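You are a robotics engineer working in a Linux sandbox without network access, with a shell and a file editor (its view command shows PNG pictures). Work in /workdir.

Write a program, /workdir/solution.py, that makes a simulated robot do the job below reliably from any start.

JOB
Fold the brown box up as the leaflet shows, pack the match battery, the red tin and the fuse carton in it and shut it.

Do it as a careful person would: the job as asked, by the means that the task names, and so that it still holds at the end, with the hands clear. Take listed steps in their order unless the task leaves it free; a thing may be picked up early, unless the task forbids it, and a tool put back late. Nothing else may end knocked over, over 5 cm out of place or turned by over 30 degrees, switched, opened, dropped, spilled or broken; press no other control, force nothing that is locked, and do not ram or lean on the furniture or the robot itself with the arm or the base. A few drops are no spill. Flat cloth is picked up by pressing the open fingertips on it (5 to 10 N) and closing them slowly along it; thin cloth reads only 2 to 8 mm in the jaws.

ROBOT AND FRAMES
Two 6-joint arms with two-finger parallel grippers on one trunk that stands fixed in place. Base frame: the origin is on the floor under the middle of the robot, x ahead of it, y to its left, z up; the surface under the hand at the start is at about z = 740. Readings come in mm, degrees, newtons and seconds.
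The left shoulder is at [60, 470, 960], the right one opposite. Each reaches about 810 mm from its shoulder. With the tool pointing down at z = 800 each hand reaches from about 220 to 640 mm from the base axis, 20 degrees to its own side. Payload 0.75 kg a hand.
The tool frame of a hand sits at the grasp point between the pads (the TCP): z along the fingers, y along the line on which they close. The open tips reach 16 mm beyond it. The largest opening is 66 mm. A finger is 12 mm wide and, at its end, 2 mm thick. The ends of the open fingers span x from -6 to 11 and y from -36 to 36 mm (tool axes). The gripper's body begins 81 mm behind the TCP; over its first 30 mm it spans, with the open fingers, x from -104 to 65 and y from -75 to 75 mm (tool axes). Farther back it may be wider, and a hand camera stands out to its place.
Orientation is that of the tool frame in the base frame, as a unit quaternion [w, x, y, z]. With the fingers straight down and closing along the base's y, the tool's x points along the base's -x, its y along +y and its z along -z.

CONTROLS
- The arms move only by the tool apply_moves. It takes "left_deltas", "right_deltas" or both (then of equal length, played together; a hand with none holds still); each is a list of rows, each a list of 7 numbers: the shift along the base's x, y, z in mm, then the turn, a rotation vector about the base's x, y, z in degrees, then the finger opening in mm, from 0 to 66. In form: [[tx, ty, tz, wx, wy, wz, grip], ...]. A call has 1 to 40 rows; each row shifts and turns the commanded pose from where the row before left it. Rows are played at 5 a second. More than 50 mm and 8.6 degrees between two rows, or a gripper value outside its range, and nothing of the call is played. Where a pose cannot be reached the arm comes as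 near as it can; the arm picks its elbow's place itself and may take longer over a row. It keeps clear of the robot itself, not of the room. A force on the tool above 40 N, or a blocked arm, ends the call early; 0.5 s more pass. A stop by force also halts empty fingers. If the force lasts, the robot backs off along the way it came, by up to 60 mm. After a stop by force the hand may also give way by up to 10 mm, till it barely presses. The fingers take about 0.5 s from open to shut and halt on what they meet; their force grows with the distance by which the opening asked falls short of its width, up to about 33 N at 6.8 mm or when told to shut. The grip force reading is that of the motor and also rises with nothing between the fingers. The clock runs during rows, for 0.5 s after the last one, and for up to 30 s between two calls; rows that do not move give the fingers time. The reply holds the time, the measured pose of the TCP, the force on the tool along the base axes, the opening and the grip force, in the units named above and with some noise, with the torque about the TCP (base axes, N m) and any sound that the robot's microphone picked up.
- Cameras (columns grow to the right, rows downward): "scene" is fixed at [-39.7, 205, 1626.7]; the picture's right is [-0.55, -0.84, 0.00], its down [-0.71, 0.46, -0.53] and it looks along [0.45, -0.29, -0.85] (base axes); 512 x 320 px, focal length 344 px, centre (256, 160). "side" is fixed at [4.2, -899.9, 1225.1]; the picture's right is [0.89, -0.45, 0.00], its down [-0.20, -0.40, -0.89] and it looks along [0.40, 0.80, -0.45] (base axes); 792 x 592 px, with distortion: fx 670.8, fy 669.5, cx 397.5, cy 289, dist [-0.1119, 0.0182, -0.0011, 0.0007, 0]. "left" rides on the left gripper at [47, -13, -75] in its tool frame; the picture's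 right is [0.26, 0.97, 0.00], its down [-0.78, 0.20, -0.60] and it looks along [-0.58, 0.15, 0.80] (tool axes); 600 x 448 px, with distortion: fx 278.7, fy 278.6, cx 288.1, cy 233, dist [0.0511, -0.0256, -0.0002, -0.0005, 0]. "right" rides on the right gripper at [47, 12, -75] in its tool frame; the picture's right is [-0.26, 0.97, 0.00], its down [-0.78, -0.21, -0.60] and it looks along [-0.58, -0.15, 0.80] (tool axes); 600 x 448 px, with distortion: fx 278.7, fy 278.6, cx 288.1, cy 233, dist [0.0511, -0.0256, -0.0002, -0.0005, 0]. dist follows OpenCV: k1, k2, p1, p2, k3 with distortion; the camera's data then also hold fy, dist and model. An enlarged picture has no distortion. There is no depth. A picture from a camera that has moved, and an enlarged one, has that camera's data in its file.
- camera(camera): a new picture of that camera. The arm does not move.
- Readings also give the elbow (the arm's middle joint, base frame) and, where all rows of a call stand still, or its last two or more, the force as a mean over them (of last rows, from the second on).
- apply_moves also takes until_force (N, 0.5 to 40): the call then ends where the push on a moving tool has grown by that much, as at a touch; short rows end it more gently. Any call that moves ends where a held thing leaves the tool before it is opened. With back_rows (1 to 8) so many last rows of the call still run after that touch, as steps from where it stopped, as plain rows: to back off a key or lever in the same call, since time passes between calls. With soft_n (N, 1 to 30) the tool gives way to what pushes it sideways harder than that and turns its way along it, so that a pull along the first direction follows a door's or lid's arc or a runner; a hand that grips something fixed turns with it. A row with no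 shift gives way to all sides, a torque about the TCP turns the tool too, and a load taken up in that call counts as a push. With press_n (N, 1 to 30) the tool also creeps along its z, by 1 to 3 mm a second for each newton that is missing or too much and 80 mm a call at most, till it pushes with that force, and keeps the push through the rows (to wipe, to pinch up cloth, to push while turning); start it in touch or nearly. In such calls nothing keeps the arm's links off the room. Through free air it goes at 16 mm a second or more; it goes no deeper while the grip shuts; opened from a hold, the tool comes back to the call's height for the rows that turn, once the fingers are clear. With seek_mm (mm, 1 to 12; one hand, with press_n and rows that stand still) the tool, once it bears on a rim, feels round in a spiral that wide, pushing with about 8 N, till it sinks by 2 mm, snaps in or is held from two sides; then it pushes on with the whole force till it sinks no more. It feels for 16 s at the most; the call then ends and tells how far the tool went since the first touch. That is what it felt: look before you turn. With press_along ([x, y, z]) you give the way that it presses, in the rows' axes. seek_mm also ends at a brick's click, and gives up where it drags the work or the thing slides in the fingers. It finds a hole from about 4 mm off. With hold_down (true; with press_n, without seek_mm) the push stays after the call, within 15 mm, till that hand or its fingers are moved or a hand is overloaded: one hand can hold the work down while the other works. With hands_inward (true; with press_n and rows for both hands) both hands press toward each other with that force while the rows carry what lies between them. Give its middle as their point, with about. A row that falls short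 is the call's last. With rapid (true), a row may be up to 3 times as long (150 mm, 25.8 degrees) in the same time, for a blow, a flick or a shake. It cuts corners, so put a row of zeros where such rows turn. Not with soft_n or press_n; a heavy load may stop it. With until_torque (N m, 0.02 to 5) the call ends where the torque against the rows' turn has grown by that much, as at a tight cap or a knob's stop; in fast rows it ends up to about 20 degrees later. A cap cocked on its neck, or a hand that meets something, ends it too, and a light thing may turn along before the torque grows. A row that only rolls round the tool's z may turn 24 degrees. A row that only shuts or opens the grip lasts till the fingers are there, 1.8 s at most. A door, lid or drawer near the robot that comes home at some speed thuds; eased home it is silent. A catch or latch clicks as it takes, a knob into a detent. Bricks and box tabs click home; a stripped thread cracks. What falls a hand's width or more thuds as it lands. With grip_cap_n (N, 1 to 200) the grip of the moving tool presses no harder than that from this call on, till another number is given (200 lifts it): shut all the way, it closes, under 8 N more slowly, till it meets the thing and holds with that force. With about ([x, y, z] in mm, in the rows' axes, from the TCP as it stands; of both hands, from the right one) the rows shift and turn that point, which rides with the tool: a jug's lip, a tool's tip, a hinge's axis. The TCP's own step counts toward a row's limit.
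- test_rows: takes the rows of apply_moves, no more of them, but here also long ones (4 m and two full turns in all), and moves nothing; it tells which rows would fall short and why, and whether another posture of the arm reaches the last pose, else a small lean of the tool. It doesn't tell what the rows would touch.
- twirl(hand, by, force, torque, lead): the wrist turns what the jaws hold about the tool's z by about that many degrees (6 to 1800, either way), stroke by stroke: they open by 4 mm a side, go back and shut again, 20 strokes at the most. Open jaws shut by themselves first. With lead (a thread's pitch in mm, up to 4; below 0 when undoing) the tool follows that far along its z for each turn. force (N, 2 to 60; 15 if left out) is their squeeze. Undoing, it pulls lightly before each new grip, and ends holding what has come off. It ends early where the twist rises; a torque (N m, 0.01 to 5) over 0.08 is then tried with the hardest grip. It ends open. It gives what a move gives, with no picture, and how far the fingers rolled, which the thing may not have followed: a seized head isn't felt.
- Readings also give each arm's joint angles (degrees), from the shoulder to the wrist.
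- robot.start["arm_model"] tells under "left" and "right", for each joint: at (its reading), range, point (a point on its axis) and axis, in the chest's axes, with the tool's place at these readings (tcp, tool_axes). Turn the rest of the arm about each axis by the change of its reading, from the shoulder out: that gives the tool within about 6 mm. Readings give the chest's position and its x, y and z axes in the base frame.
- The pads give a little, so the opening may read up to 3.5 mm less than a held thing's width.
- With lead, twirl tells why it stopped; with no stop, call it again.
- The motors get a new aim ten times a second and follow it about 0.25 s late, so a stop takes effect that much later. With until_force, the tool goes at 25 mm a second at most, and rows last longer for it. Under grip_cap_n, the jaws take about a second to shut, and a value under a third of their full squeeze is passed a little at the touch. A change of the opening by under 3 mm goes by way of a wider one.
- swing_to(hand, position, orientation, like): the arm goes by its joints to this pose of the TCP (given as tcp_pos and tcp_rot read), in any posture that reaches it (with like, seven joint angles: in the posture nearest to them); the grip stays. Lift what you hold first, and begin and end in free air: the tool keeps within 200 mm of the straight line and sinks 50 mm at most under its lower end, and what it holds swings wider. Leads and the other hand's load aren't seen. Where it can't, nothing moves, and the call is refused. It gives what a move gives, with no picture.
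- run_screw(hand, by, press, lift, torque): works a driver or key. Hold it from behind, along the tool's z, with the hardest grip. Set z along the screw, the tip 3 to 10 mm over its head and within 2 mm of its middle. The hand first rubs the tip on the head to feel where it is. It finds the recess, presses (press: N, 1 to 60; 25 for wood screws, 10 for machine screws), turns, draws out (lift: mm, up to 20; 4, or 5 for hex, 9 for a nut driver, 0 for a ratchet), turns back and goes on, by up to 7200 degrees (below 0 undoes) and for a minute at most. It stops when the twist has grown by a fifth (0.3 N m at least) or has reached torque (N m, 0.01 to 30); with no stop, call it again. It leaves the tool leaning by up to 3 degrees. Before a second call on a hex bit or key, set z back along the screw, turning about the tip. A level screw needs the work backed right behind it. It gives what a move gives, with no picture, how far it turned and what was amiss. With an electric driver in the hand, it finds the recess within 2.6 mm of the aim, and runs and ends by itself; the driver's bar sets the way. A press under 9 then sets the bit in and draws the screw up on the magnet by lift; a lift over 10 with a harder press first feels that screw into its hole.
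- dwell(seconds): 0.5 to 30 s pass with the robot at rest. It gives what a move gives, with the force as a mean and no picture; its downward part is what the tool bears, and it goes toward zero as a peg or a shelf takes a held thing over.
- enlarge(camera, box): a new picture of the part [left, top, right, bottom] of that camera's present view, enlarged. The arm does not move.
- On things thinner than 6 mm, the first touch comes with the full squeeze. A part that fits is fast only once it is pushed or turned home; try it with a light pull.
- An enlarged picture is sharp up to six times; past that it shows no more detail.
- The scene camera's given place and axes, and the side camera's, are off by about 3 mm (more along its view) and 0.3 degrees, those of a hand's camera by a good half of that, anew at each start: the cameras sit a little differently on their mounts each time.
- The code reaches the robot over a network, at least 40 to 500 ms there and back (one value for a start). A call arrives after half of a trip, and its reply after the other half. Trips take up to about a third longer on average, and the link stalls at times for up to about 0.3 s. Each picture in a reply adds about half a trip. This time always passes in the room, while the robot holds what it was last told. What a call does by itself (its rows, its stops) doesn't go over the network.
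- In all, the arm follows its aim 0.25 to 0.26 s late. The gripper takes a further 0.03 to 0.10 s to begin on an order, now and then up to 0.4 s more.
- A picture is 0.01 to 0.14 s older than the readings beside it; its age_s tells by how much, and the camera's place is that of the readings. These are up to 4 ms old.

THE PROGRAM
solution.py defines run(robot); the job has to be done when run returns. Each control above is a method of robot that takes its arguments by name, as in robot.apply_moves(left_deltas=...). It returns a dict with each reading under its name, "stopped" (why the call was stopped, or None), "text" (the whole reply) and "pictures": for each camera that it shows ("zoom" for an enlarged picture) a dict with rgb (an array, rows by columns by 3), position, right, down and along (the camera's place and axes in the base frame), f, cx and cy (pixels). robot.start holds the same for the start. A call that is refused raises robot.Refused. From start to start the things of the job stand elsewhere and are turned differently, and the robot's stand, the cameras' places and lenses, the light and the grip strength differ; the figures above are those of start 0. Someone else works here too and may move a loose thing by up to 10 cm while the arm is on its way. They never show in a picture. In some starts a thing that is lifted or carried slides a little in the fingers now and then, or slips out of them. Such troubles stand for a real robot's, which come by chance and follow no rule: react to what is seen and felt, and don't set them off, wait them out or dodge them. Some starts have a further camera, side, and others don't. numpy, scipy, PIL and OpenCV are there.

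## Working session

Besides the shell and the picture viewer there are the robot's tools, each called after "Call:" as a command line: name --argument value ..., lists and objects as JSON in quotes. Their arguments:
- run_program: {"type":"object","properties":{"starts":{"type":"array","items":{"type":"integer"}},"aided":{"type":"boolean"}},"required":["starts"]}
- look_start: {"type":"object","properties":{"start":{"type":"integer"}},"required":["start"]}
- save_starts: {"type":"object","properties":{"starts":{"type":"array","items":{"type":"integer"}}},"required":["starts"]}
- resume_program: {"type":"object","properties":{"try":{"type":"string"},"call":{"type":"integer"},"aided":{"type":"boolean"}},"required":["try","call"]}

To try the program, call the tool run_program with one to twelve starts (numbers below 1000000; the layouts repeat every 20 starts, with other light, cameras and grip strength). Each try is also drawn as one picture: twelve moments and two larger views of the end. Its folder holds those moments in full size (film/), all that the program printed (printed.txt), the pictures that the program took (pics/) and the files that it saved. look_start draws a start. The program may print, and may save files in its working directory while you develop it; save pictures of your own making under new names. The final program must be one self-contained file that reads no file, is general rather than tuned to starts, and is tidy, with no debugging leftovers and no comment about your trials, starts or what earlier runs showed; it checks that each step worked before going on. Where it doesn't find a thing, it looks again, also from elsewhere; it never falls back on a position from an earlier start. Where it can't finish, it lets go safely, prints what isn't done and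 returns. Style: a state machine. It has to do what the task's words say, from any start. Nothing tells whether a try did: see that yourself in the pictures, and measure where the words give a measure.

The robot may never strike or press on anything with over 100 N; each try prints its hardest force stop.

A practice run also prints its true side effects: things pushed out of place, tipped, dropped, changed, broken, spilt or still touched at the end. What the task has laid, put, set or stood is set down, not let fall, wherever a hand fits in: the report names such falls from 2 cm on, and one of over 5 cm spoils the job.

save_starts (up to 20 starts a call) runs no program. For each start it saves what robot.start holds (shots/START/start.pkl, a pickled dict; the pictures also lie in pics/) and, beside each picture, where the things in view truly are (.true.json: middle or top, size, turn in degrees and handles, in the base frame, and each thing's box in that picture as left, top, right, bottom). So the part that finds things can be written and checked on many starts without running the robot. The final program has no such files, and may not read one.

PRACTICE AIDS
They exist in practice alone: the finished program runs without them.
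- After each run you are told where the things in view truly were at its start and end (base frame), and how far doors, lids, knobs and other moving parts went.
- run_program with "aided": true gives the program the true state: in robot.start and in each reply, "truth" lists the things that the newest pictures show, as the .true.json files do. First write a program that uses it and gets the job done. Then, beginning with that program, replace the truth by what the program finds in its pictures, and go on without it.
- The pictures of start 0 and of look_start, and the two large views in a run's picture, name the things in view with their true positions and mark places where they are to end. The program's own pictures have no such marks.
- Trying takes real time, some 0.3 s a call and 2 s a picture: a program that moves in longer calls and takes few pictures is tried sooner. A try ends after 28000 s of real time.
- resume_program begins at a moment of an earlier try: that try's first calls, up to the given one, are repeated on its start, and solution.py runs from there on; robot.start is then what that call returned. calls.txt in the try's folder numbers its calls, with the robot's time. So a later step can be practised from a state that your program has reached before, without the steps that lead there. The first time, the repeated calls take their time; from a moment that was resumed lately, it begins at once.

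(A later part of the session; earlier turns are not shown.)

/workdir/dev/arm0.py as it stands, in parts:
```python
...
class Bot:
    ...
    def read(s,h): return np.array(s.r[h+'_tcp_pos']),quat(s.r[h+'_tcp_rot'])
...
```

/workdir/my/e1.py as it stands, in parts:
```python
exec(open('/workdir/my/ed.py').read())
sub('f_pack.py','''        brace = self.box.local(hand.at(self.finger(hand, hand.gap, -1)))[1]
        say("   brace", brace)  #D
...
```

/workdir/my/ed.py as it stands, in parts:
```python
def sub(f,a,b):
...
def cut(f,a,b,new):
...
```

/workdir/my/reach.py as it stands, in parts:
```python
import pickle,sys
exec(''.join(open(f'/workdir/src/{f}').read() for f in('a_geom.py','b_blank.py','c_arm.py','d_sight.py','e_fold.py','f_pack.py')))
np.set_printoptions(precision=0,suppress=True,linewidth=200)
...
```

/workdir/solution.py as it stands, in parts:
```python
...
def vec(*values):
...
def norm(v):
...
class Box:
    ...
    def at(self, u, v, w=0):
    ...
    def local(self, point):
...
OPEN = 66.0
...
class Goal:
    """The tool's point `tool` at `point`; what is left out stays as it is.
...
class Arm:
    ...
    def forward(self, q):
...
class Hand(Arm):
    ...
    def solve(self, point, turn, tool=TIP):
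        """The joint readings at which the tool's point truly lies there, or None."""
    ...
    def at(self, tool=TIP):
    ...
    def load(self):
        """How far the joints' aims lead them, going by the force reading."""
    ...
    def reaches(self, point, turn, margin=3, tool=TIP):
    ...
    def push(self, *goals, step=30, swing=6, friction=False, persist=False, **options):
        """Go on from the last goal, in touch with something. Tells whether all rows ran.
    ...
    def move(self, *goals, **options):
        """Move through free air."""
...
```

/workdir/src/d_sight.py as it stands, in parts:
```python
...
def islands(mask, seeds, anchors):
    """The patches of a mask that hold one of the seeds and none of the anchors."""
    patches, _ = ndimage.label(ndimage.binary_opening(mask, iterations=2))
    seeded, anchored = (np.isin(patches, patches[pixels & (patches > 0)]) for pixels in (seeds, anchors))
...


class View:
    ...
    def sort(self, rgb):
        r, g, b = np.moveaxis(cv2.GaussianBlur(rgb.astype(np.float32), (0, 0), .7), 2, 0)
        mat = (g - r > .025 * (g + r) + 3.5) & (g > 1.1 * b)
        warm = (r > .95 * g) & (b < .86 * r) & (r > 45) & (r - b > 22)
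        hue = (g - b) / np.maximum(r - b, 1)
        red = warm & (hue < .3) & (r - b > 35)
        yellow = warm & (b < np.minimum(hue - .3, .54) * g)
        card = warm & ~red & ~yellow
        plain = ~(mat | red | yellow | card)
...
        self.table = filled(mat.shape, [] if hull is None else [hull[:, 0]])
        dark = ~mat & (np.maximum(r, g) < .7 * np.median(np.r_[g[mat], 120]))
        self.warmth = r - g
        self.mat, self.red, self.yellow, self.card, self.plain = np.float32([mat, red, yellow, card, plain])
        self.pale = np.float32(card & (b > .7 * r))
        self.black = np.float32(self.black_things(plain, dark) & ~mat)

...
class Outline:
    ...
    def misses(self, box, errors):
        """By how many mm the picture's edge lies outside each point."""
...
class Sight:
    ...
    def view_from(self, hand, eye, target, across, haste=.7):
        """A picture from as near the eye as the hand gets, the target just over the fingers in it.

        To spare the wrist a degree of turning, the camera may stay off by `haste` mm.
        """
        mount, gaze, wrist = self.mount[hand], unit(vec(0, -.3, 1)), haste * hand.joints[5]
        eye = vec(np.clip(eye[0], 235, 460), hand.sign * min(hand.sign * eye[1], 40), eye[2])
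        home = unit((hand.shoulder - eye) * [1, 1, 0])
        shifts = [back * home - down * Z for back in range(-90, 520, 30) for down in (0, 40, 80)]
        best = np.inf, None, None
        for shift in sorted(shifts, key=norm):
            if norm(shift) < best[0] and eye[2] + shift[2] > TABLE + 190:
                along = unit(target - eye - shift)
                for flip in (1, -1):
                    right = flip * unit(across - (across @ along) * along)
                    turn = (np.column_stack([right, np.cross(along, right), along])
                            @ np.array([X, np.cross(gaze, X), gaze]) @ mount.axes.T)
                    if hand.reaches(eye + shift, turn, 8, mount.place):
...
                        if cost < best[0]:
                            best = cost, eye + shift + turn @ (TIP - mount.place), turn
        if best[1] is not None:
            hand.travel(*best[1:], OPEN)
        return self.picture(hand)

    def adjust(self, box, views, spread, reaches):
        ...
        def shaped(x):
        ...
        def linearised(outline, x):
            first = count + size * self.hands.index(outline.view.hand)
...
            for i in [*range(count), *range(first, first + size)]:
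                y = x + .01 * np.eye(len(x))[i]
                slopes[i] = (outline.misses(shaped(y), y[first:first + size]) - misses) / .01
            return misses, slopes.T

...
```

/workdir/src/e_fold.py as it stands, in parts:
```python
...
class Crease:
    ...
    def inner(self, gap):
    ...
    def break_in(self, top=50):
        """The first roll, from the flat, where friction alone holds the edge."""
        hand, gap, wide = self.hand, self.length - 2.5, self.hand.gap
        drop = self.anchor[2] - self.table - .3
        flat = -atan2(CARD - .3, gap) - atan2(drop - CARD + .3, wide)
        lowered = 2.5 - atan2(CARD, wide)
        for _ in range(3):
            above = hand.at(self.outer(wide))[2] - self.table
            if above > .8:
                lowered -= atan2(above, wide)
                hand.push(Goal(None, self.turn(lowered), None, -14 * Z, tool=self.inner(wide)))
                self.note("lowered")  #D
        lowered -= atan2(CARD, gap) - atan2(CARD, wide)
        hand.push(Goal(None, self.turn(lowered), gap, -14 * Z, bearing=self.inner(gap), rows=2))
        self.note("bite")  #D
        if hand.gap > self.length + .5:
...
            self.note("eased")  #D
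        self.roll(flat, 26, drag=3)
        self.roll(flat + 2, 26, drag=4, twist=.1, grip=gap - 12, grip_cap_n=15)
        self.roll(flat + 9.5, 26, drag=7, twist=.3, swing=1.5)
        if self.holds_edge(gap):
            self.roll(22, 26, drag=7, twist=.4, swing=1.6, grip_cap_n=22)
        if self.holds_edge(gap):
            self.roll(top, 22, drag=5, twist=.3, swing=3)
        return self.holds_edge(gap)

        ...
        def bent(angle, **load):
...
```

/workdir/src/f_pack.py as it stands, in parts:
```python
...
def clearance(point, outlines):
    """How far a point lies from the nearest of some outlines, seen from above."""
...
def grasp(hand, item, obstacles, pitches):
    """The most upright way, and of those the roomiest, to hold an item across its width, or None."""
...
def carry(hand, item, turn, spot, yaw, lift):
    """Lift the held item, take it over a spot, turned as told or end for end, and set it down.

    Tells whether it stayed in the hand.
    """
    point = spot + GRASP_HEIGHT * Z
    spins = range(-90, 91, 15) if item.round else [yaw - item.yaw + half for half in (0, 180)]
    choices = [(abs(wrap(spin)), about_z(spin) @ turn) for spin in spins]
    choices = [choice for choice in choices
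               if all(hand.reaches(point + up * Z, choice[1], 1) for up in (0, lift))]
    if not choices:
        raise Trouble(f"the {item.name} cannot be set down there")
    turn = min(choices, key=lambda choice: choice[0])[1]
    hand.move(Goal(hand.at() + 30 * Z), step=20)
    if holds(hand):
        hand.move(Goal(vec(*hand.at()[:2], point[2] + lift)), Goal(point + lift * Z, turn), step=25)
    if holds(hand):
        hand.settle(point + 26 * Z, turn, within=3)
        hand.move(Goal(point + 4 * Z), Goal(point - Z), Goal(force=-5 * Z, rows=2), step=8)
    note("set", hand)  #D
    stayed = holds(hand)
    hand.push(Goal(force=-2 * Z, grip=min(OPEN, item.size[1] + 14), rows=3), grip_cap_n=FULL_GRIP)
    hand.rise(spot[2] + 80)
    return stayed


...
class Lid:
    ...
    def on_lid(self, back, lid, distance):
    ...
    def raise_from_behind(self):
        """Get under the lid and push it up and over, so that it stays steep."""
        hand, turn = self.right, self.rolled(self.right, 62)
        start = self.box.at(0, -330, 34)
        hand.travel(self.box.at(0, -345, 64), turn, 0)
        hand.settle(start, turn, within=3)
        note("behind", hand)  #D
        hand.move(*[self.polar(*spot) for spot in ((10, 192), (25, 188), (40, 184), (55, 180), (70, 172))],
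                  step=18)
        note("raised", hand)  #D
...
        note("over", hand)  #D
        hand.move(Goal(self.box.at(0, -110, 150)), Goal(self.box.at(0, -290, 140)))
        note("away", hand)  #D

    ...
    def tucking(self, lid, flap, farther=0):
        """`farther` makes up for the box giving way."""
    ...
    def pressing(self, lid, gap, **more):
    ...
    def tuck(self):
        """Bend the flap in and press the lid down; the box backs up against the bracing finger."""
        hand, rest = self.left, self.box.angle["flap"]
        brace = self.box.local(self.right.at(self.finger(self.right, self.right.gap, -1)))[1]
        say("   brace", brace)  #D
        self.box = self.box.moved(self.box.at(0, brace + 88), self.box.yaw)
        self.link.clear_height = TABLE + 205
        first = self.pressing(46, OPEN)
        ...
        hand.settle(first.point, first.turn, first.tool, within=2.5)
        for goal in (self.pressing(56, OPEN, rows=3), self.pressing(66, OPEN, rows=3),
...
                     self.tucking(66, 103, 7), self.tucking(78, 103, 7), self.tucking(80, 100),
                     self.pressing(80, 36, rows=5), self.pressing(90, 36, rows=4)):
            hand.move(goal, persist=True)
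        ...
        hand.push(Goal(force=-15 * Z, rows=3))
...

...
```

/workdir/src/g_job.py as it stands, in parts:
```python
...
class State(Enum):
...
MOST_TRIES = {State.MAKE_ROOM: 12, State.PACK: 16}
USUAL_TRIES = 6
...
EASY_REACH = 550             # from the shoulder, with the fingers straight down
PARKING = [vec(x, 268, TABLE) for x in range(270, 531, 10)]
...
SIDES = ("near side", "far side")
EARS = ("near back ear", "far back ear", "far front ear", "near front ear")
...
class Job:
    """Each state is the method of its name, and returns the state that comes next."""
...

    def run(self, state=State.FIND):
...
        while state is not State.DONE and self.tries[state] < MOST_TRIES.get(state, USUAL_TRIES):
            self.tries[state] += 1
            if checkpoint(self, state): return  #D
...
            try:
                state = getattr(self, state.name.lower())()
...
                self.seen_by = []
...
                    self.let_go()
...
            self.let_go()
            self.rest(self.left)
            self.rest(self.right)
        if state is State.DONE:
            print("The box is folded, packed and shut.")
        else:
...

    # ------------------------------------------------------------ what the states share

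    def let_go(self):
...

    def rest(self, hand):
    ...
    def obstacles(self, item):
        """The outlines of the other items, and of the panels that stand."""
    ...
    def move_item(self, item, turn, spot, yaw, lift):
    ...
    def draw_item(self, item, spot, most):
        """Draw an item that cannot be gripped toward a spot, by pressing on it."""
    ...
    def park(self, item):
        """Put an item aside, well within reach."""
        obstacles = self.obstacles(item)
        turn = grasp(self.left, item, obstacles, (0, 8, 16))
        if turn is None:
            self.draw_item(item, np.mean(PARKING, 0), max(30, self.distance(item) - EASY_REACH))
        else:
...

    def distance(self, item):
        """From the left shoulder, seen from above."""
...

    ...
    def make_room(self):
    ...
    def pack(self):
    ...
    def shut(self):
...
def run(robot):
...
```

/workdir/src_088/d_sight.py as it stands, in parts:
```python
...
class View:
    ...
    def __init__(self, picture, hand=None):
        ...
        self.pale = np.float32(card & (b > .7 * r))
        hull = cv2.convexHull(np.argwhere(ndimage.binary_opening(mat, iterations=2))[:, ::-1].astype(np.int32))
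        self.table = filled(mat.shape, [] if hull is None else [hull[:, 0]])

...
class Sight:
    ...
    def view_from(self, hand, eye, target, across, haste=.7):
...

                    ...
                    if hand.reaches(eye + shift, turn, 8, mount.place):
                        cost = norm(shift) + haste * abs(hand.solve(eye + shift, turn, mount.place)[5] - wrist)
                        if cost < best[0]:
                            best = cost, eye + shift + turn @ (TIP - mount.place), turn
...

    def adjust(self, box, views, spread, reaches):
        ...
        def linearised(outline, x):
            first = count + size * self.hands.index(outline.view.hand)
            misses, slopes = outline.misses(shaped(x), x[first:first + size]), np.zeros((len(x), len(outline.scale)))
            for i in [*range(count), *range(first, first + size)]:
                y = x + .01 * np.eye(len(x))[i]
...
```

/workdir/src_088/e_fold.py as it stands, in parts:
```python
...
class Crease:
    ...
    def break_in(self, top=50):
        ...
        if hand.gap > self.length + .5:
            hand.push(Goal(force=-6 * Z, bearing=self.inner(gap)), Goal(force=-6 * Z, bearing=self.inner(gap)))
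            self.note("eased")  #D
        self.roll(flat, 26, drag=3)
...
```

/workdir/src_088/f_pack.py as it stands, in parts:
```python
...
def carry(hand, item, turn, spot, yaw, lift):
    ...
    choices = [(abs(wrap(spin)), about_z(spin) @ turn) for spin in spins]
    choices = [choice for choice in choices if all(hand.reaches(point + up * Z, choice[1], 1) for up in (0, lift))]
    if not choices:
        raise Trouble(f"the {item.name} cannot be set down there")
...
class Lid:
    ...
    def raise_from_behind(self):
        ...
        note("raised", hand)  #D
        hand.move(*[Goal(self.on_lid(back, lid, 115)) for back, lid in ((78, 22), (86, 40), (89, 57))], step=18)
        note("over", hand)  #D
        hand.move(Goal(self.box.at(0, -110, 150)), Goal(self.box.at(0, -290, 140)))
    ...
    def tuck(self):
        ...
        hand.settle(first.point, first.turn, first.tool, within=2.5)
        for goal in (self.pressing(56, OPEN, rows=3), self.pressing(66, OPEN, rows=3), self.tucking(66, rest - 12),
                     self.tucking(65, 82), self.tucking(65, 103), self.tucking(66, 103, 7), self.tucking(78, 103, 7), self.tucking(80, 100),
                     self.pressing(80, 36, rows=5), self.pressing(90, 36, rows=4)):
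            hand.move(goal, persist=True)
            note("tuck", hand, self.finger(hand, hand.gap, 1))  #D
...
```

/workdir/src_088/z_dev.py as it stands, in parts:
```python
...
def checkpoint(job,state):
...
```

```bash
cd /workdir && python3 - <<'E'
exec(open('/workdir/my/ed.py').read())
sub('d_sight.py','''    return ndimage.binary_propagation(seeded & ~anchored, mask=mask & ~ndimage.binary_dilation(anchored, iterations=2))''','''    free = mask & ~ndimage.binary_dilation(anchored, iterations=2)
    return ndimage.binary_propagation(seeded & ~anchored, mask=free)''')
sub('d_sight.py','''        hull = cv2.convexHull(np.argwhere(ndimage.binary_opening(mat, iterations=2))[:, ::-1].astype(np.int32))
''','''        hull = cv2.convexHull(np.int32(np.argwhere(ndimage.binary_opening(mat, iterations=2))[:, ::-1]))
''')
sub('d_sight.py','''                        cost = norm(shift) + haste * abs(hand.solve(eye + shift, turn, mount.place)[5] - wrist)
''','''                        turning = abs(hand.solve(eye + shift, turn, mount.place)[5] - wrist)
                        cost = norm(shift) + haste * turning
''')
sub('d_sight.py','''            misses, slopes = outline.misses(shaped(x), x[first:first + size]), np.zeros((len(x), len(outline.scale)))
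''','''            misses = outline.misses(shaped(x), x[first:first + size])
            slopes = np.zeros((len(x), len(misses)))
''')
sub('e_fold.py','''            hand.push(Goal(force=-6 * Z, bearing=self.inner(gap)), Goal(force=-6 * Z, bearing=self.inner(gap)))
''','''            eased = Goal(force=-6 * Z, bearing=self.inner(gap))
            hand.push(eased, eased)
''')
sub('f_pack.py','''    choices = [choice for choice in choices if all(hand.reaches(point + up * Z, choice[1], 1) for up in (0, lift))]
''','''    choices = [choice for choice in choices
               if all(hand.reaches(point + up * Z, choice[1], 1) for up in (0, lift))]
''')
sub('f_pack.py','''        hand.move(*[Goal(self.on_lid(back, lid, 115)) for back, lid in ((78, 22), (86, 40), (89, 57))], step=18)
''','''        hand.move(*[Goal(self.on_lid(*angles, 115)) for angles in ((78, 22), (86, 40), (89, 57))], step=18)
''')
sub('f_pack.py','''        for goal in (self.pressing(56, OPEN, rows=3), self.pressing(66, OPEN, rows=3), self.tucking(66, rest - 12),
                     self.tucking(65, 82), self.tucking(65, 103), self.tucking(66, 103, 7),
                     self.tucking(78, 103, 7), self.tucking(80, 100),
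''','''        for goal in (self.pressing(56, OPEN, rows=3), self.pressing(66, OPEN, rows=3),
                     self.tucking(66, rest - 12), self.tucking(65, 82), self.tucking(65, 103),
                     self.tucking(66, 103, 7), self.tucking(78, 103, 7), self.tucking(80, 100),
''')
cut('g_job.py','''        obstacles = self.obstacles(item)
        turn = grasp(self.left, item, obstacles, (0, 8, 16))''','''    def distance(self''','''        obstacles = self.obstacles(item)
        turn = grasp(self.left, item, obstacles, (0, 8, 16))
        if turn is None:
            self.draw_item(item, np.mean(PARKING, 0), max(30, self.distance(item) - EASY_REACH))
        else:
            merits = [min(clearance(spot, obstacles), 220) - norm(spot - item.centre) / 20 for spot in PARKING]
            self.move_item(item, turn, PARKING[np.argmax(merits)], 0, 34)

''')
cut('g_job.py','    def run(self, state','    # ------------------------------------------------------------ what','''    def run(self, state=State.FIND):
        setbacks = Trouble, self.link.robot.Refused
        while state is not State.DONE and self.tries[state] < MOST_TRIES.get(state, USUAL_TRIES):
            self.tries[state] += 1
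            if checkpoint(self, state): return  #D
            print(f"At {self.link.reply['clock']:.0f} s: {state.value}")
            try:
                state = getattr(self, state.name.lower())()
            except setbacks as setback:
                say("TROUBLE", setback)  #D
                print(f"Setback: {setback}")
                self.seen_by = []
                with suppress(*setbacks):
                    self.let_go()
        with suppress(*setbacks):
            self.let_go()
            self.rest(self.left)
            self.rest(self.right)
        if state is State.DONE:
            print("The box is folded, packed and shut.")
        else:
            print("Not done: " + "; ".join(step.value for step in list(State)[list(State).index(state):-1]))

''')
E
sh fin.sh; cat > my/mock.py <<'E'
import pickle,sys
src=open('/workdir/solution.py').read(); exec(src)
np.set_printoptions(precision=1,suppress=True)
S=pickle.load(open('/workdir/runs/088_start38/start.pkl','rb'))
class R:
    class Refused(Exception): pass
    def __init__(s): s.start=S; s.r=dict(S,stopped=None,text=''); s.n=0; s.slip=False; s.cmd={}
    def apply_moves(s,**kw):
        s.n+=1
        for name in('left','right'):
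            rows=kw.get(name+'_deltas')
            if not rows: continue
            assert len(rows)<=40
            h=getattr(job,name); q=h.aim; p,t=h.forward(q); s.r=dict(s.r); x,y,z,w=Rotation.from_matrix(t).as_quat()
            s.r[name+'_tcp_pos']=list(p); s.r[name+'_tcp_rot']=[w,x,y,z]; s.r[name+'_joint angles']=list(np.insert(q,2,0)); g=rows[-1][6]
            held=g==0 and not(s.slip and h.at()[2]>790); s.r[name+'_finger_gap']=34 if held else g; s.r[name+'_gripper_force']=20 if held else 0
            s.r[name+'_force']=[0,0,0]; s.r[name+'_torque']=[0,0,0]
        return s.r
    def dwell(s,seconds): return s.r
    def camera(s,camera): return dict(s.r,pictures=S['pictures'])
r=R(); job=Job(r); job.sight.confirm=lambda *a:None; job.locate=lambda it:None; job.look=lambda *a:None
job.box=Box(vec(335,-200,740),0)
for it,p,y in zip(job.items,((604,143),(600,33),(380,100)),(20,0,60)): it.centre,it.yaw=vec(*p,740),y
while job.make_room() is State.MAKE_ROOM: print([i.centre[:2] for i in job.items],r.n)
job.box=Box(vec(360,48,740),8).bent(**dict.fromkeys([*SIDES,*EARS,'front','far wing','near wing','flap'],90),top=80,inner=100)
job.spot=lambda *a:True
r.slip=True; print(job.pack(),[(i.centre[:2],i.dropped) for i in job.items]); r.slip=False
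job.items[0].centre=job.box.at(0,56,3); job.items[0].yaw=8
for k in range(8):
    st=job.pack(); print(st,[(job.box.local(i.centre)[:2],i.dropped) for i in job.items],r.n)
    if st is State.SHUT: break
job=Job(R()); r=job.link.robot; job.run(State.FIND) if len(sys.argv)>1 else 0
E
python3 my/mock.py
```

```text
solution.py: 1706 long 111
[array([604., 143.]), array([600.,  33.]), array([370., 268.])] 10
[array([531.8, 187.3]), array([600.,  33.]), array([370., 268.])] 18
[array([530., 268.]), array([600.,  33.]), array([370., 268.])] 28
[array([530., 268.]), array([506.2, 143.2]), array([370., 268.])] 37
[array([530., 268.]), array([270., 268.]), array([370., 268.])] 47
State.PACK [(array([365.3,  10.4]), False), (array([270., 268.]), False), (array([370., 268.]), False)]
State.PACK [(array([-0., 26.]), False), (array([-58.5, 230.4]), False), (array([ 40.5, 216.5]), False)] 64
State.PACK [(array([-0., 26.]), False), (array([-42.,  22.]), False), (array([ 40.5, 216.5]), False)] 74
State.PACK [(array([-0., 26.]), False), (array([-42.,  22.]), False), (array([38., 22.]), False)] 84
State.SHUT [(array([-0., 26.]), False), (array([-42.,  22.]), False), (array([38., 22.]), False)] 85
```

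```bash
cd /workdir && cat fin.sh && awk 'length > 110 {print FILENAME": "FNR": "length": "$0}' solution.py && grep -n "merits" -A3 src/g_job.py && wc -l solution.py
```

```text
# final build: no dev lines
cd /workdir/src; cat a_*.py b_*.py c_*.py d_*.py e_*.py f_*.py g_*.py | grep -v '#D$' > ../solution.py; cd ..
python3 -m py_compile solution.py; python3 -m pyflakes solution.py 2>/dev/null | head; awk 'length>110{print FILENAME": "FNR" long "length}' solution.py; grep -n "say(\|note(\|#D" solution.py
solution.py: 1706: 111:             merits = [min(clearance(spot, obstacles), 220) - norm(spot - item.centre) / 20 for spot in PARKING]
282:            merits = [min(clearance(spot, obstacles), 220) - norm(spot - item.centre) / 20 for spot in PARKING]
283:            self.move_item(item, turn, PARKING[np.argmax(merits)], 0, 34)
284-
285-    def distance(self, item):
286-        """From the left shoulder, seen from above."""
1851 solution.py
```

```bash
cd /workdir && cat src/g_job.py
```

```text
# ---------------------------------------------------------------- the job

class State(Enum):
    FIND = "find the blank"
    MAKE_ROOM = "make room for folding"
    FAR_SIDE = "raise the far side wall"
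    NEAR_SIDE = "raise the near side wall"
    EARS = "turn the four ears in"
    CREASE_INNER = "crease the inner wall"
    FRONT = "roll the front wall over and lock it"
    FAR_WING = "raise the far wing"
    NEAR_WING = "raise the near wing"
    FLAP = "raise the flap"
    PACK = "pack the battery, the tin and the carton"
    SHUT = "shut the lid"
    DONE = "done"


MOST_TRIES = {State.MAKE_ROOM: 12, State.PACK: 16}
USUAL_TRIES = 6

# Where the box must stand (x, y, yaw, and how exactly) for the hands to reach what they work on.
FAR_STATION, NEAR_STATION, EAR_STATION = (335, -200, 0, 10), (408, -230, 0, 10), (375, -230, 0, 10)
FRONT_STATION, FAR_WING_STATION, NEAR_WING_STATION = (368, 0, -5, 10), (368, 0, -5, 22), (372, 40, 8, 10)
LID_STATION = (360, 48, 8, 22)
WORK_ZONE = (560, 215)       # the box and the hands need the table short of this x and y
EASY_REACH = 550             # from the shoulder, with the fingers straight down
PARKING = [vec(x, 268, TABLE) for x in range(270, 531, 10)]
FLOOR_MIDDLE, FLOOR_HALF = vec(0, -3), vec(101.5, 80)      # of the folded box, inside
RESTING = {"left": vec(290, 340, TABLE + 190), "right": vec(290, -480, TABLE + 190)}
SIDES = ("near side", "far side")
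EARS = ("near back ear", "far back ear", "far front ear", "near front ear")

# To learn a hand's errors: where on the blank it looks, from which side, how far off and how high,
# and how the picture is turned.
LEARNING_VIEWS = [(-70, 0, 40, 380, 0), (60, 70, 140, 300, 55), (-200, 70, 120, 240, 80),
                  (-70, 0, 240, 280, -80), (-200, -70, 140, 300, -50), (100, -70, 120, 230, -20),
                  (-70, 180, 60, 330, 30)]


class Job:
    """Each state is the method of its name, and returns the state that comes next."""

    def __init__(self, robot):
        self.link = Link(robot)
        self.left, self.right = self.link.left, self.link.right
        self.sight = Sight(self.link)
        self.box = Box(vec(370, -130, TABLE), 0)
        self.tries = Counter()
        self.seen_by = []         # the hands that have seen the box since it was last touched
        self.loose = []           # the panels that were worked on since then
        self.items = [Item("match battery", (96, 34, 19), "black", (0, -38)),
                      Item("red tin", (50, 50, 22), "red", (-42, 22)),
                      Item("fuse carton", (62, 42, 21), "yellow", (38, 22))]

    def run(self, state=State.FIND):
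        setbacks = Trouble, self.link.robot.Refused
        while state is not State.DONE and self.tries[state] < MOST_TRIES.get(state, USUAL_TRIES):
            self.tries[state] += 1
            if checkpoint(self, state): return  #D
            print(f"At {self.link.reply['clock']:.0f} s: {state.value}")
            try:
                state = getattr(self, state.name.lower())()
            except setbacks as setback:
                say("TROUBLE", setback)  #D
                print(f"Setback: {setback}")
                self.seen_by = []
                with suppress(*setbacks):
                    self.let_go()
        with suppress(*setbacks):
            self.let_go()
            self.rest(self.left)
            self.rest(self.right)
        if state is State.DONE:
            print("The box is folded, packed and shut.")
        else:
            print("Not done: " + "; ".join(step.value for step in list(State)[list(State).index(state):-1]))

    # ------------------------------------------------------------ what the states share

    def let_go(self):
        for hand in (self.left, self.right):
            if hand.at()[2] < self.link.clear_height - 30 or hand.squeeze > 4:
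                hand.let_go(min(OPEN, hand.gap + 22))
                hand.rise(self.link.clear_height)

    def rest(self, hand):
        spot = RESTING[hand.name]
        if norm(hand.at() - spot) > 60:
            hand.travel(spot, hand.easiest(spot, upright(-X)), OPEN)

    def other(self, hand):
        return self.left if hand is self.right else self.right

    def touched(self, *panels, **angles):
        """The box has been handled: it may have shifted, and these panels have moved."""
        self.box = self.box.bent(**angles)
        self.seen_by, self.loose = [], list(dict.fromkeys([*self.loose, *panels, *angles]))

    def survey(self, hand, name, attempt):
        """Two pictures of the box, from either side of a panel's crease."""
        box, panel = self.box, PANELS[name]
        middle, pivot = box.at(0, -70), box.at(*panel.pivot)
        out = about_z(40 * attempt) @ box.way(*panel.outward)
        eyes = [(middle - 80 * out + 370 * Z, middle), (pivot + 50 * out + 340 * Z, (middle + pivot) / 2)]
        self.rest(self.other(hand))
        return [self.sight.view_from(hand, eye, target, box.way(0, 1)) for eye, target in eyes]

    def look(self, hands, name):
        """Find out how the box stands now, unless these hands have seen that."""
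        if all(hand in self.seen_by for hand in hands):
            return
        for attempt in range(3):
            views = [view for hand in hands for view in self.survey(hand, name, attempt)]
            if attempt:
                _, self.box = search(self.box, views + self.sight.fixed_views(), 300, range(-90, 91, 6), 8)
            if "lid" in self.loose:
                self.box = self.sight.opened(self.box, views)
            _, box = search(self.box, views, 130, range(-24, 25, 3), 4)
            box = self.sight.fit(box, views, self.loose)
            keep(self, views, box)  #D
            if box:
                self.box, self.seen_by, self.loose = box, list(hands), []
                self.link.clear_height = np.concatenate(box.corners())[:, 2].max(initial=TABLE + 55) + 30
                return
        raise Trouble("the box is not to be seen")

    def confirmer(self, hand, thing):
        return lambda: self.sight.confirm(hand, thing)

    def slide(self, there):
        """Move the box by a side wall that stands, or else by pressing on it."""
        hand, box = self.right, self.box
        if box.raised > 25:
            self.rest(self.right)
            self.touched()
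            lid = Lid(self.link, box)
            lid.hold_box()
            self.box = there
            lid.haul(there)
            return
        self.rest(self.left)
        for name in self.walls:
            for along in (0, 40, -40):
                crease = Crease(hand, box, name, along)
                goal = crease.hauled(box, there, 18, 15 if name == "far side" else 0)
                if all(point[0] > 250 and hand.reaches(point + up * Z, turn, 6) for up in (0, 60)
                       for point, turn in ((crease.line, crease.straight), (goal.point, goal.turn))):
                    held = crease.pinch(box.angle[name], 18, self.confirmer(hand, box))
                    self.touched()
                    if held:
                        self.box = there
                        hand.move(goal, step=16, swing=3)
                        note('hauled', hand)  #D
                        hand.settle(goal.point, goal.turn, within=4)
                        note('hauled', hand)  #D
                    crease.leave()
                    return
        for v in (-30, 30, -110, -200):
            spot, shift = box.at(0, v, CARD), there.centre - box.centre
            turn = hand.easiest(spot, upright(box.way(1, 0)))
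            if hand.reaches(spot, turn, 6) and hand.reaches(spot + shift, turn, 6):
                press_on(hand, spot, turn, 30, 16, self.confirmer(hand, box))
                self.box = box.moved(there.centre, box.yaw)
                self.touched()
                drag(hand, shift, 16)
                return
        raise Trouble("the box lies out of reach")

    @property
    def walls(self):
        """The side walls that stand."""
        return [name for name in SIDES if self.box.angle[name] > 55]

    def bring(self, station, name, hands):
        """Have the box stand at a station, seen by these hands. The flat blank keeps its turn."""
        self.look(self.seen_by or hands, name)
        x, y, yaw, within = station
        for slack in within * vec(1, 1.5, 2):
            there = (self.box.moved((x, y), yaw) if self.walls
                     else self.box.moved((x, np.clip(self.box.centre[1], y - 100, y)), self.box.yaw))
            if norm(self.box.centre - there.centre) < slack and abs(self.box.yaw - there.yaw) < slack / 2:
                self.look(hands, name)
                return
            self.look([self.right], name)
            self.slide(there)
            self.look(hands, name)
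        raise Trouble("the box does not slide")

    def stand(self, name, station, enough, squash=None, overbend=True):
        """Fold a panel up, and on to the angle `squash`. Tells whether it keeps the angle `enough`."""
        self.look(self.seen_by or [self.right], name)
        if self.box.angle[name] < enough:
            self.bring(station, name, [self.right])
            rest, crease = self.box.angle[name], Crease(self.right, self.box, name)
            crease.land(rest, self.confirmer(self.right, self.box))
            self.touched(name)
            if (rest >= LYING or crease.break_in()) and crease.stand_up(rest < LYING):
                self.touched(**{name: enough + 6})
                if overbend:
                    crease.overbend(47, .5)
                if squash:
                    crease.squash(squash)
            crease.leave()
            self.look([self.right], name)
        return self.box.angle[name] >= enough

    def scan_items(self, items, attempt):
        """Look for items over the whole table."""
        self.rest(self.right)
        across = about_z(25 * attempt) @ Y
        views = [self.sight.view_from(self.left, vec(x, y, TABLE + 370), vec(x + 50, y - 30, TABLE), across)
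                 for x, y in ((270, 200 - 100 * attempt), (460, 200 - 100 * attempt))]
        views += self.sight.fixed_views()
        for item in items:
            item.centre, item.yaw = vec(430, 130, TABLE), 0
            score, found = search(item, views, 330, [0] if item.round else range(0, 180, 15), 4)
            item.centre, item.yaw = found.centre, found.yaw
            say("scan", item.name, "%.2f" % score, item.centre, item.yaw)  #D

    def spot(self, item, view, radius):
        """Tells whether a view shows an item within a radius of where it was, and notes its place."""
        _, found = search(item, [view], radius, [0] if item.round else range(0, 180, 10), 3)
        found.centre[2] = TABLE + CARD * self.inside(found, 0)
        score, found = search(found, [view], 12, [0] if item.round else range(-8, 9, 2), 1)
        item_note(self, found, score, view)  #D
        if score > .55:
            item.centre, item.yaw = found.centre, wrap(found.yaw, 180)
        return score > .55

    def locate(self, item):
        """Look at an item from close by; glare or a finger may hide it, or it may have been moved."""
        for attempt in range(4):
            if attempt or item.centre is None:
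                self.scan_items([item], max(0, attempt - 1))
            self.rest(self.right)
            for offset in (vec(-30, 0, 260), vec(-110, 90, 250)):
                view = self.sight.view_from(self.left, item.centre + offset, item.centre, Y)
                if self.spot(item, view, 130):
                    return
        raise Trouble(f"the {item.name} is not to be seen")

    def inside(self, item, margin):
        """Whether an item lies on the box's floor, by a margin clear of its walls."""
        corners = self.box.local(item.footprint)[:, :2]
        return bool(np.all(abs(corners - FLOOR_MIDDLE) < FLOOR_HALF - margin))

    def obstacles(self, item):
        """The outlines of the other items, and of the panels that stand."""
        return ([other.footprint for other in self.items if other is not item]
                + [corners for corners in self.box.corners() if corners[:, 2].max() > TABLE + 20])

    def move_item(self, item, turn, spot, yaw, lift):
        if not pick_up(self.left, item, turn, self.confirmer(self.left, item)):
            raise Trouble(f"the {item.name} was missed")
        item.dropped = not carry(self.left, item, turn, spot, yaw, lift)
        if item.dropped:
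            item.centre = vec(*self.left.at()[:2], TABLE)
            self.touched()
            self.locate(item)
        else:
            item.centre, item.yaw = spot, yaw

    def draw_item(self, item, spot, most):
        """Draw an item that cannot be gripped toward a spot, by pressing on it."""
        hand, top, way = self.left, item.centre + item.size[2] * Z, (spot - item.centre) * [1, 1, 0]
        shift = way * min(1, most / max(1, norm(way)))
        turn = hand.leaned_to_reach([top, top + 30 * Z], upright(hand.shoulder - top))
        press_on(hand, top + 4 * Z, turn, 16, 12, self.confirmer(hand, item))
        item.centre, item.dropped = item.centre + shift, False
        self.touched()
        drag(hand, shift, 12)

    def park(self, item):
        """Put an item aside, well within reach."""
        obstacles = self.obstacles(item)
        turn = grasp(self.left, item, obstacles, (0, 8, 16))
        if turn is None:
            self.draw_item(item, np.mean(PARKING, 0), max(30, self.distance(item) - EASY_REACH))
        else:
            merits = [min(clearance(spot, obstacles), 220) - norm(spot - item.centre) / 20 for spot in PARKING]
            self.move_item(item, turn, PARKING[np.argmax(merits)], 0, 34)

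    def distance(self, item):
        """From the left shoulder, seen from above."""
        return norm((item.centre - self.left.shoulder)[:2])

    # ------------------------------------------------------------ the states

    def find(self):
        """Find the blank, and learn each hand's errors from several pictures of it."""
        self.sight.forget()
        views = self.sight.fixed_views() + [self.sight.picture(hand) for hand in (self.left, self.right)]
        _, box = search(Box(vec(370, -130, TABLE), 0), views, 320, range(-180, 180, 4), 7)
        views = []
        for hand in (self.left, self.right):
            self.rest(self.other(hand))
            for v, side, distance, height, spin in LEARNING_VIEWS:
                target = box.at(0, v)
                back = about_z(side) @ unit((hand.shoulder - target) * [1, 1, 0])
                views.append(self.sight.view_from(hand, target + distance * back + height * Z, target,
                                                  about_z(spin) @ box.way(0, 1), .01))
        found = self.sight.fit(box, views, reaches=(50, 40, 30, 20, 12, 8, 5, 5))
        keep(self, views, found, box)  #D
        if not found:
            raise Trouble("the blank is not to be seen")
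        self.box, self.seen_by = found, [self.left, self.right]
        return State.MAKE_ROOM

    def make_room(self):
        if any(item.centre is None for item in self.items):
            self.bring(FAR_STATION, "far side", [self.right])
            self.scan_items(self.items, 0)
            for item in self.items:
                self.locate(item)
        for item in sorted(self.items, key=self.distance):
            if np.any(np.all(item.footprint[:, :2] < WORK_ZONE, 1)) or self.distance(item) > EASY_REACH + 20:
                self.locate(item)
                self.park(item)
                return State.MAKE_ROOM
        return State.FAR_SIDE

    def far_side(self):
        enough = 75 - 2 * self.tries[State.FAR_SIDE]
        return State.NEAR_SIDE if self.stand("far side", FAR_STATION, enough, 158) else State.FAR_SIDE

    def near_side(self):
        enough = 75 - 2 * self.tries[State.NEAR_SIDE]
        return State.EARS if self.stand("near side", NEAR_STATION, enough, 158) else State.NEAR_SIDE

    def ears(self):
        self.bring(EAR_STATION, "front", [self.right, self.left])
        ears = [name for name in EARS if self.box.angle[name] < 70]
        if not ears:
            return State.CREASE_INNER
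        self.sight.confirm(self.left, self.box)
        pin(self.left, self.box.at(0, 184, CARD), self.box.way(0, -1), 42, OPEN)
        self.touched()
        for name in ears:
            self.box.angle[name] = twist_ear(self.right, self.box, name)
        self.left.let_go()
        done = all(self.box.angle[name] >= 70 for name in EARS)
        return State.CREASE_INNER if done else State.EARS

    def crease_inner(self):
        return State.FRONT if self.stand("inner", EAR_STATION, 33, overbend=False) else State.CREASE_INNER

    def front(self):
        self.bring(FRONT_STATION, "front", [self.left, self.right])
        roll = Roll(self.link, self.box)
        self.sight.confirm(self.right, self.box)
        pin(self.right, self.box.at(0, -35, CARD), self.box.way(0, 1), 30, 18)
        self.touched(front=50, top=30, inner=75)
        roll.push_up()
        rolled = roll.roll_over()
        self.right.let_go()
        self.right.rise(TABLE + 90)
        if rolled and roll.lock():
            self.box = self.box.bent(front=90, top=80, inner=100, **dict.fromkeys(SIDES, 90))
            self.loose = ["front"]
        self.left.let_go(20, 2)
        self.left.let_go(40, 0)
        self.left.rise(TABLE + 110)
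        self.look([self.right], "front")
        return State.FAR_WING if self.box.angle["front"] > 78 else State.FRONT

    def far_wing(self):
        enough = 90 - 2 * self.tries[State.FAR_WING]
        return State.NEAR_WING if self.stand("far wing", FAR_WING_STATION, enough, 175) else State.FAR_WING

    def near_wing(self):
        enough = 90 - 2 * self.tries[State.NEAR_WING]
        return State.FLAP if self.stand("near wing", NEAR_WING_STATION, enough, 175) else State.NEAR_WING

    def flap(self):
        return State.PACK if self.stand("flap", LID_STATION, 58) else State.FLAP

    def pack(self):
        self.bring(LID_STATION, "base", [self.left])
        for item in self.items:
            if item.dropped or not self.inside(item, 6):
                self.locate(item)
                turn = grasp(self.left, item, self.obstacles(item), (0, 8))
                berth = self.box.at(*item.berth, CARD)
                if turn is not None:
                    self.move_item(item, turn, berth, self.box.yaw, 70)
                elif self.inside(item, -6):
                    self.draw_item(item, berth, 30)
                else:
                    self.park(item)
                return State.PACK
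        self.touched()
        self.look([self.right, self.left], "base")
        view = self.sight.view_from(self.left, self.box.at(-20, 20, 300), self.box.centre, self.box.way(0, 1))
        for item in self.items:
            if not self.spot(item, view, 90):
                self.locate(item)
        return State.SHUT if all(self.inside(item, 6) for item in self.items) else State.PACK

    def shut(self):
        self.look([self.right, self.left], "base")
        if self.box.raised < 150:
            self.bring(LID_STATION, "base", [self.right, self.left])
        lid, raised = Lid(self.link, self.box), self.box.raised
        self.sight.confirm(self.left, self.box)
        self.touched("back", "lid")
        if raised < 150:
            lid.hold_box()
            if raised < 25:
                lid.lift()
            if raised < 55:
                lid.raise_from_behind()
            else:
                self.right.travel(self.box.at(0, -290, 140), lid.rolled(self.right, 62), 0)
            lid.push_back_wall()
            lid.fold_over()
            lid.release_box()
            lid.tuck()
            lid.withdraw()
        else:
            lid.press_home()
        self.look([self.left], "near side")
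        return State.DONE if self.box.raised > 173 else State.SHUT


def run(robot):
    Job(robot).run()
```

```bash
cd /workdir && python3 - <<'E'
exec(open('/workdir/my/ed.py').read())
sub('g_job.py' if False else 'src/g_job.py',
"""            merits = [min(clearance(spot, obstacles), 220) - norm(spot - item.centre) / 20 for spot in PARKING]
""",
"""            merits = [min(clearance(spot, obstacles), 220) - norm(spot - item.centre) / 20
                      for spot in PARKING]
""")
E
cat my/ed.py; sh fin.sh; grep -n "merits" -A2 solution.py; md5sum solution.py
```

```text
def sub(f,a,b):
    f='/workdir/src/'+f; s=open(f).read(); assert s.count(a)==1,(f,a,s.count(a)); open(f,'w').write(s.replace(a,b))
def cut(f,a,b,new):
    f='/workdir/src/'+f; s=open(f).read(); assert s.count(a)==1,(f,a,s.count(a)); i=s.index(a); j=s.index(b,i) if b else len(s); open(f,'w').write(s[:i]+new+s[j:])
solution.py: 1706 long 111
1706:            merits = [min(clearance(spot, obstacles), 220) - norm(spot - item.centre) / 20 for spot in PARKING]
1707:            self.move_item(item, turn, PARKING[np.argmax(merits)], 0, 34)
1708-
1709-    def distance(self, item):
1c711aa9cbaab87d75748e2e4e7c46eb  solution.py
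Traceback (most recent call last):
  File "<stdin>", line 2, in <module>
  File "<string>", line 2, in sub
FileNotFoundError: [Errno 2] No such file or directory: '/workdir/src/src/g_job.py'
```

```bash
cd /workdir && python3 - <<'E'
exec(open('/workdir/my/ed.py').read())
sub('g_job.py',
"""            merits = [min(clearance(spot, obstacles), 220) - norm(spot - item.centre) / 20 for spot in PARKING]
""",
"""            merits = [min(clearance(spot, obstacles), 220) - norm(spot - item.centre) / 20
                      for spot in PARKING]
""")
E
sh fin.sh; grep -n "merits" -A2 solution.py; md5sum solution.py; cp solution.py my/final_v1.py
```

```text
1706:            merits = [min(clearance(spot, obstacles), 220) - norm(spot - item.centre) / 20
1707-                      for spot in PARKING]
1708:            self.move_item(item, turn, PARKING[np.argmax(merits)], 0, 34)
1709-
1710-    def distance(self, item):
dc3fdee9751a1cf8ef00b946ec9fb0d7  solution.py
```

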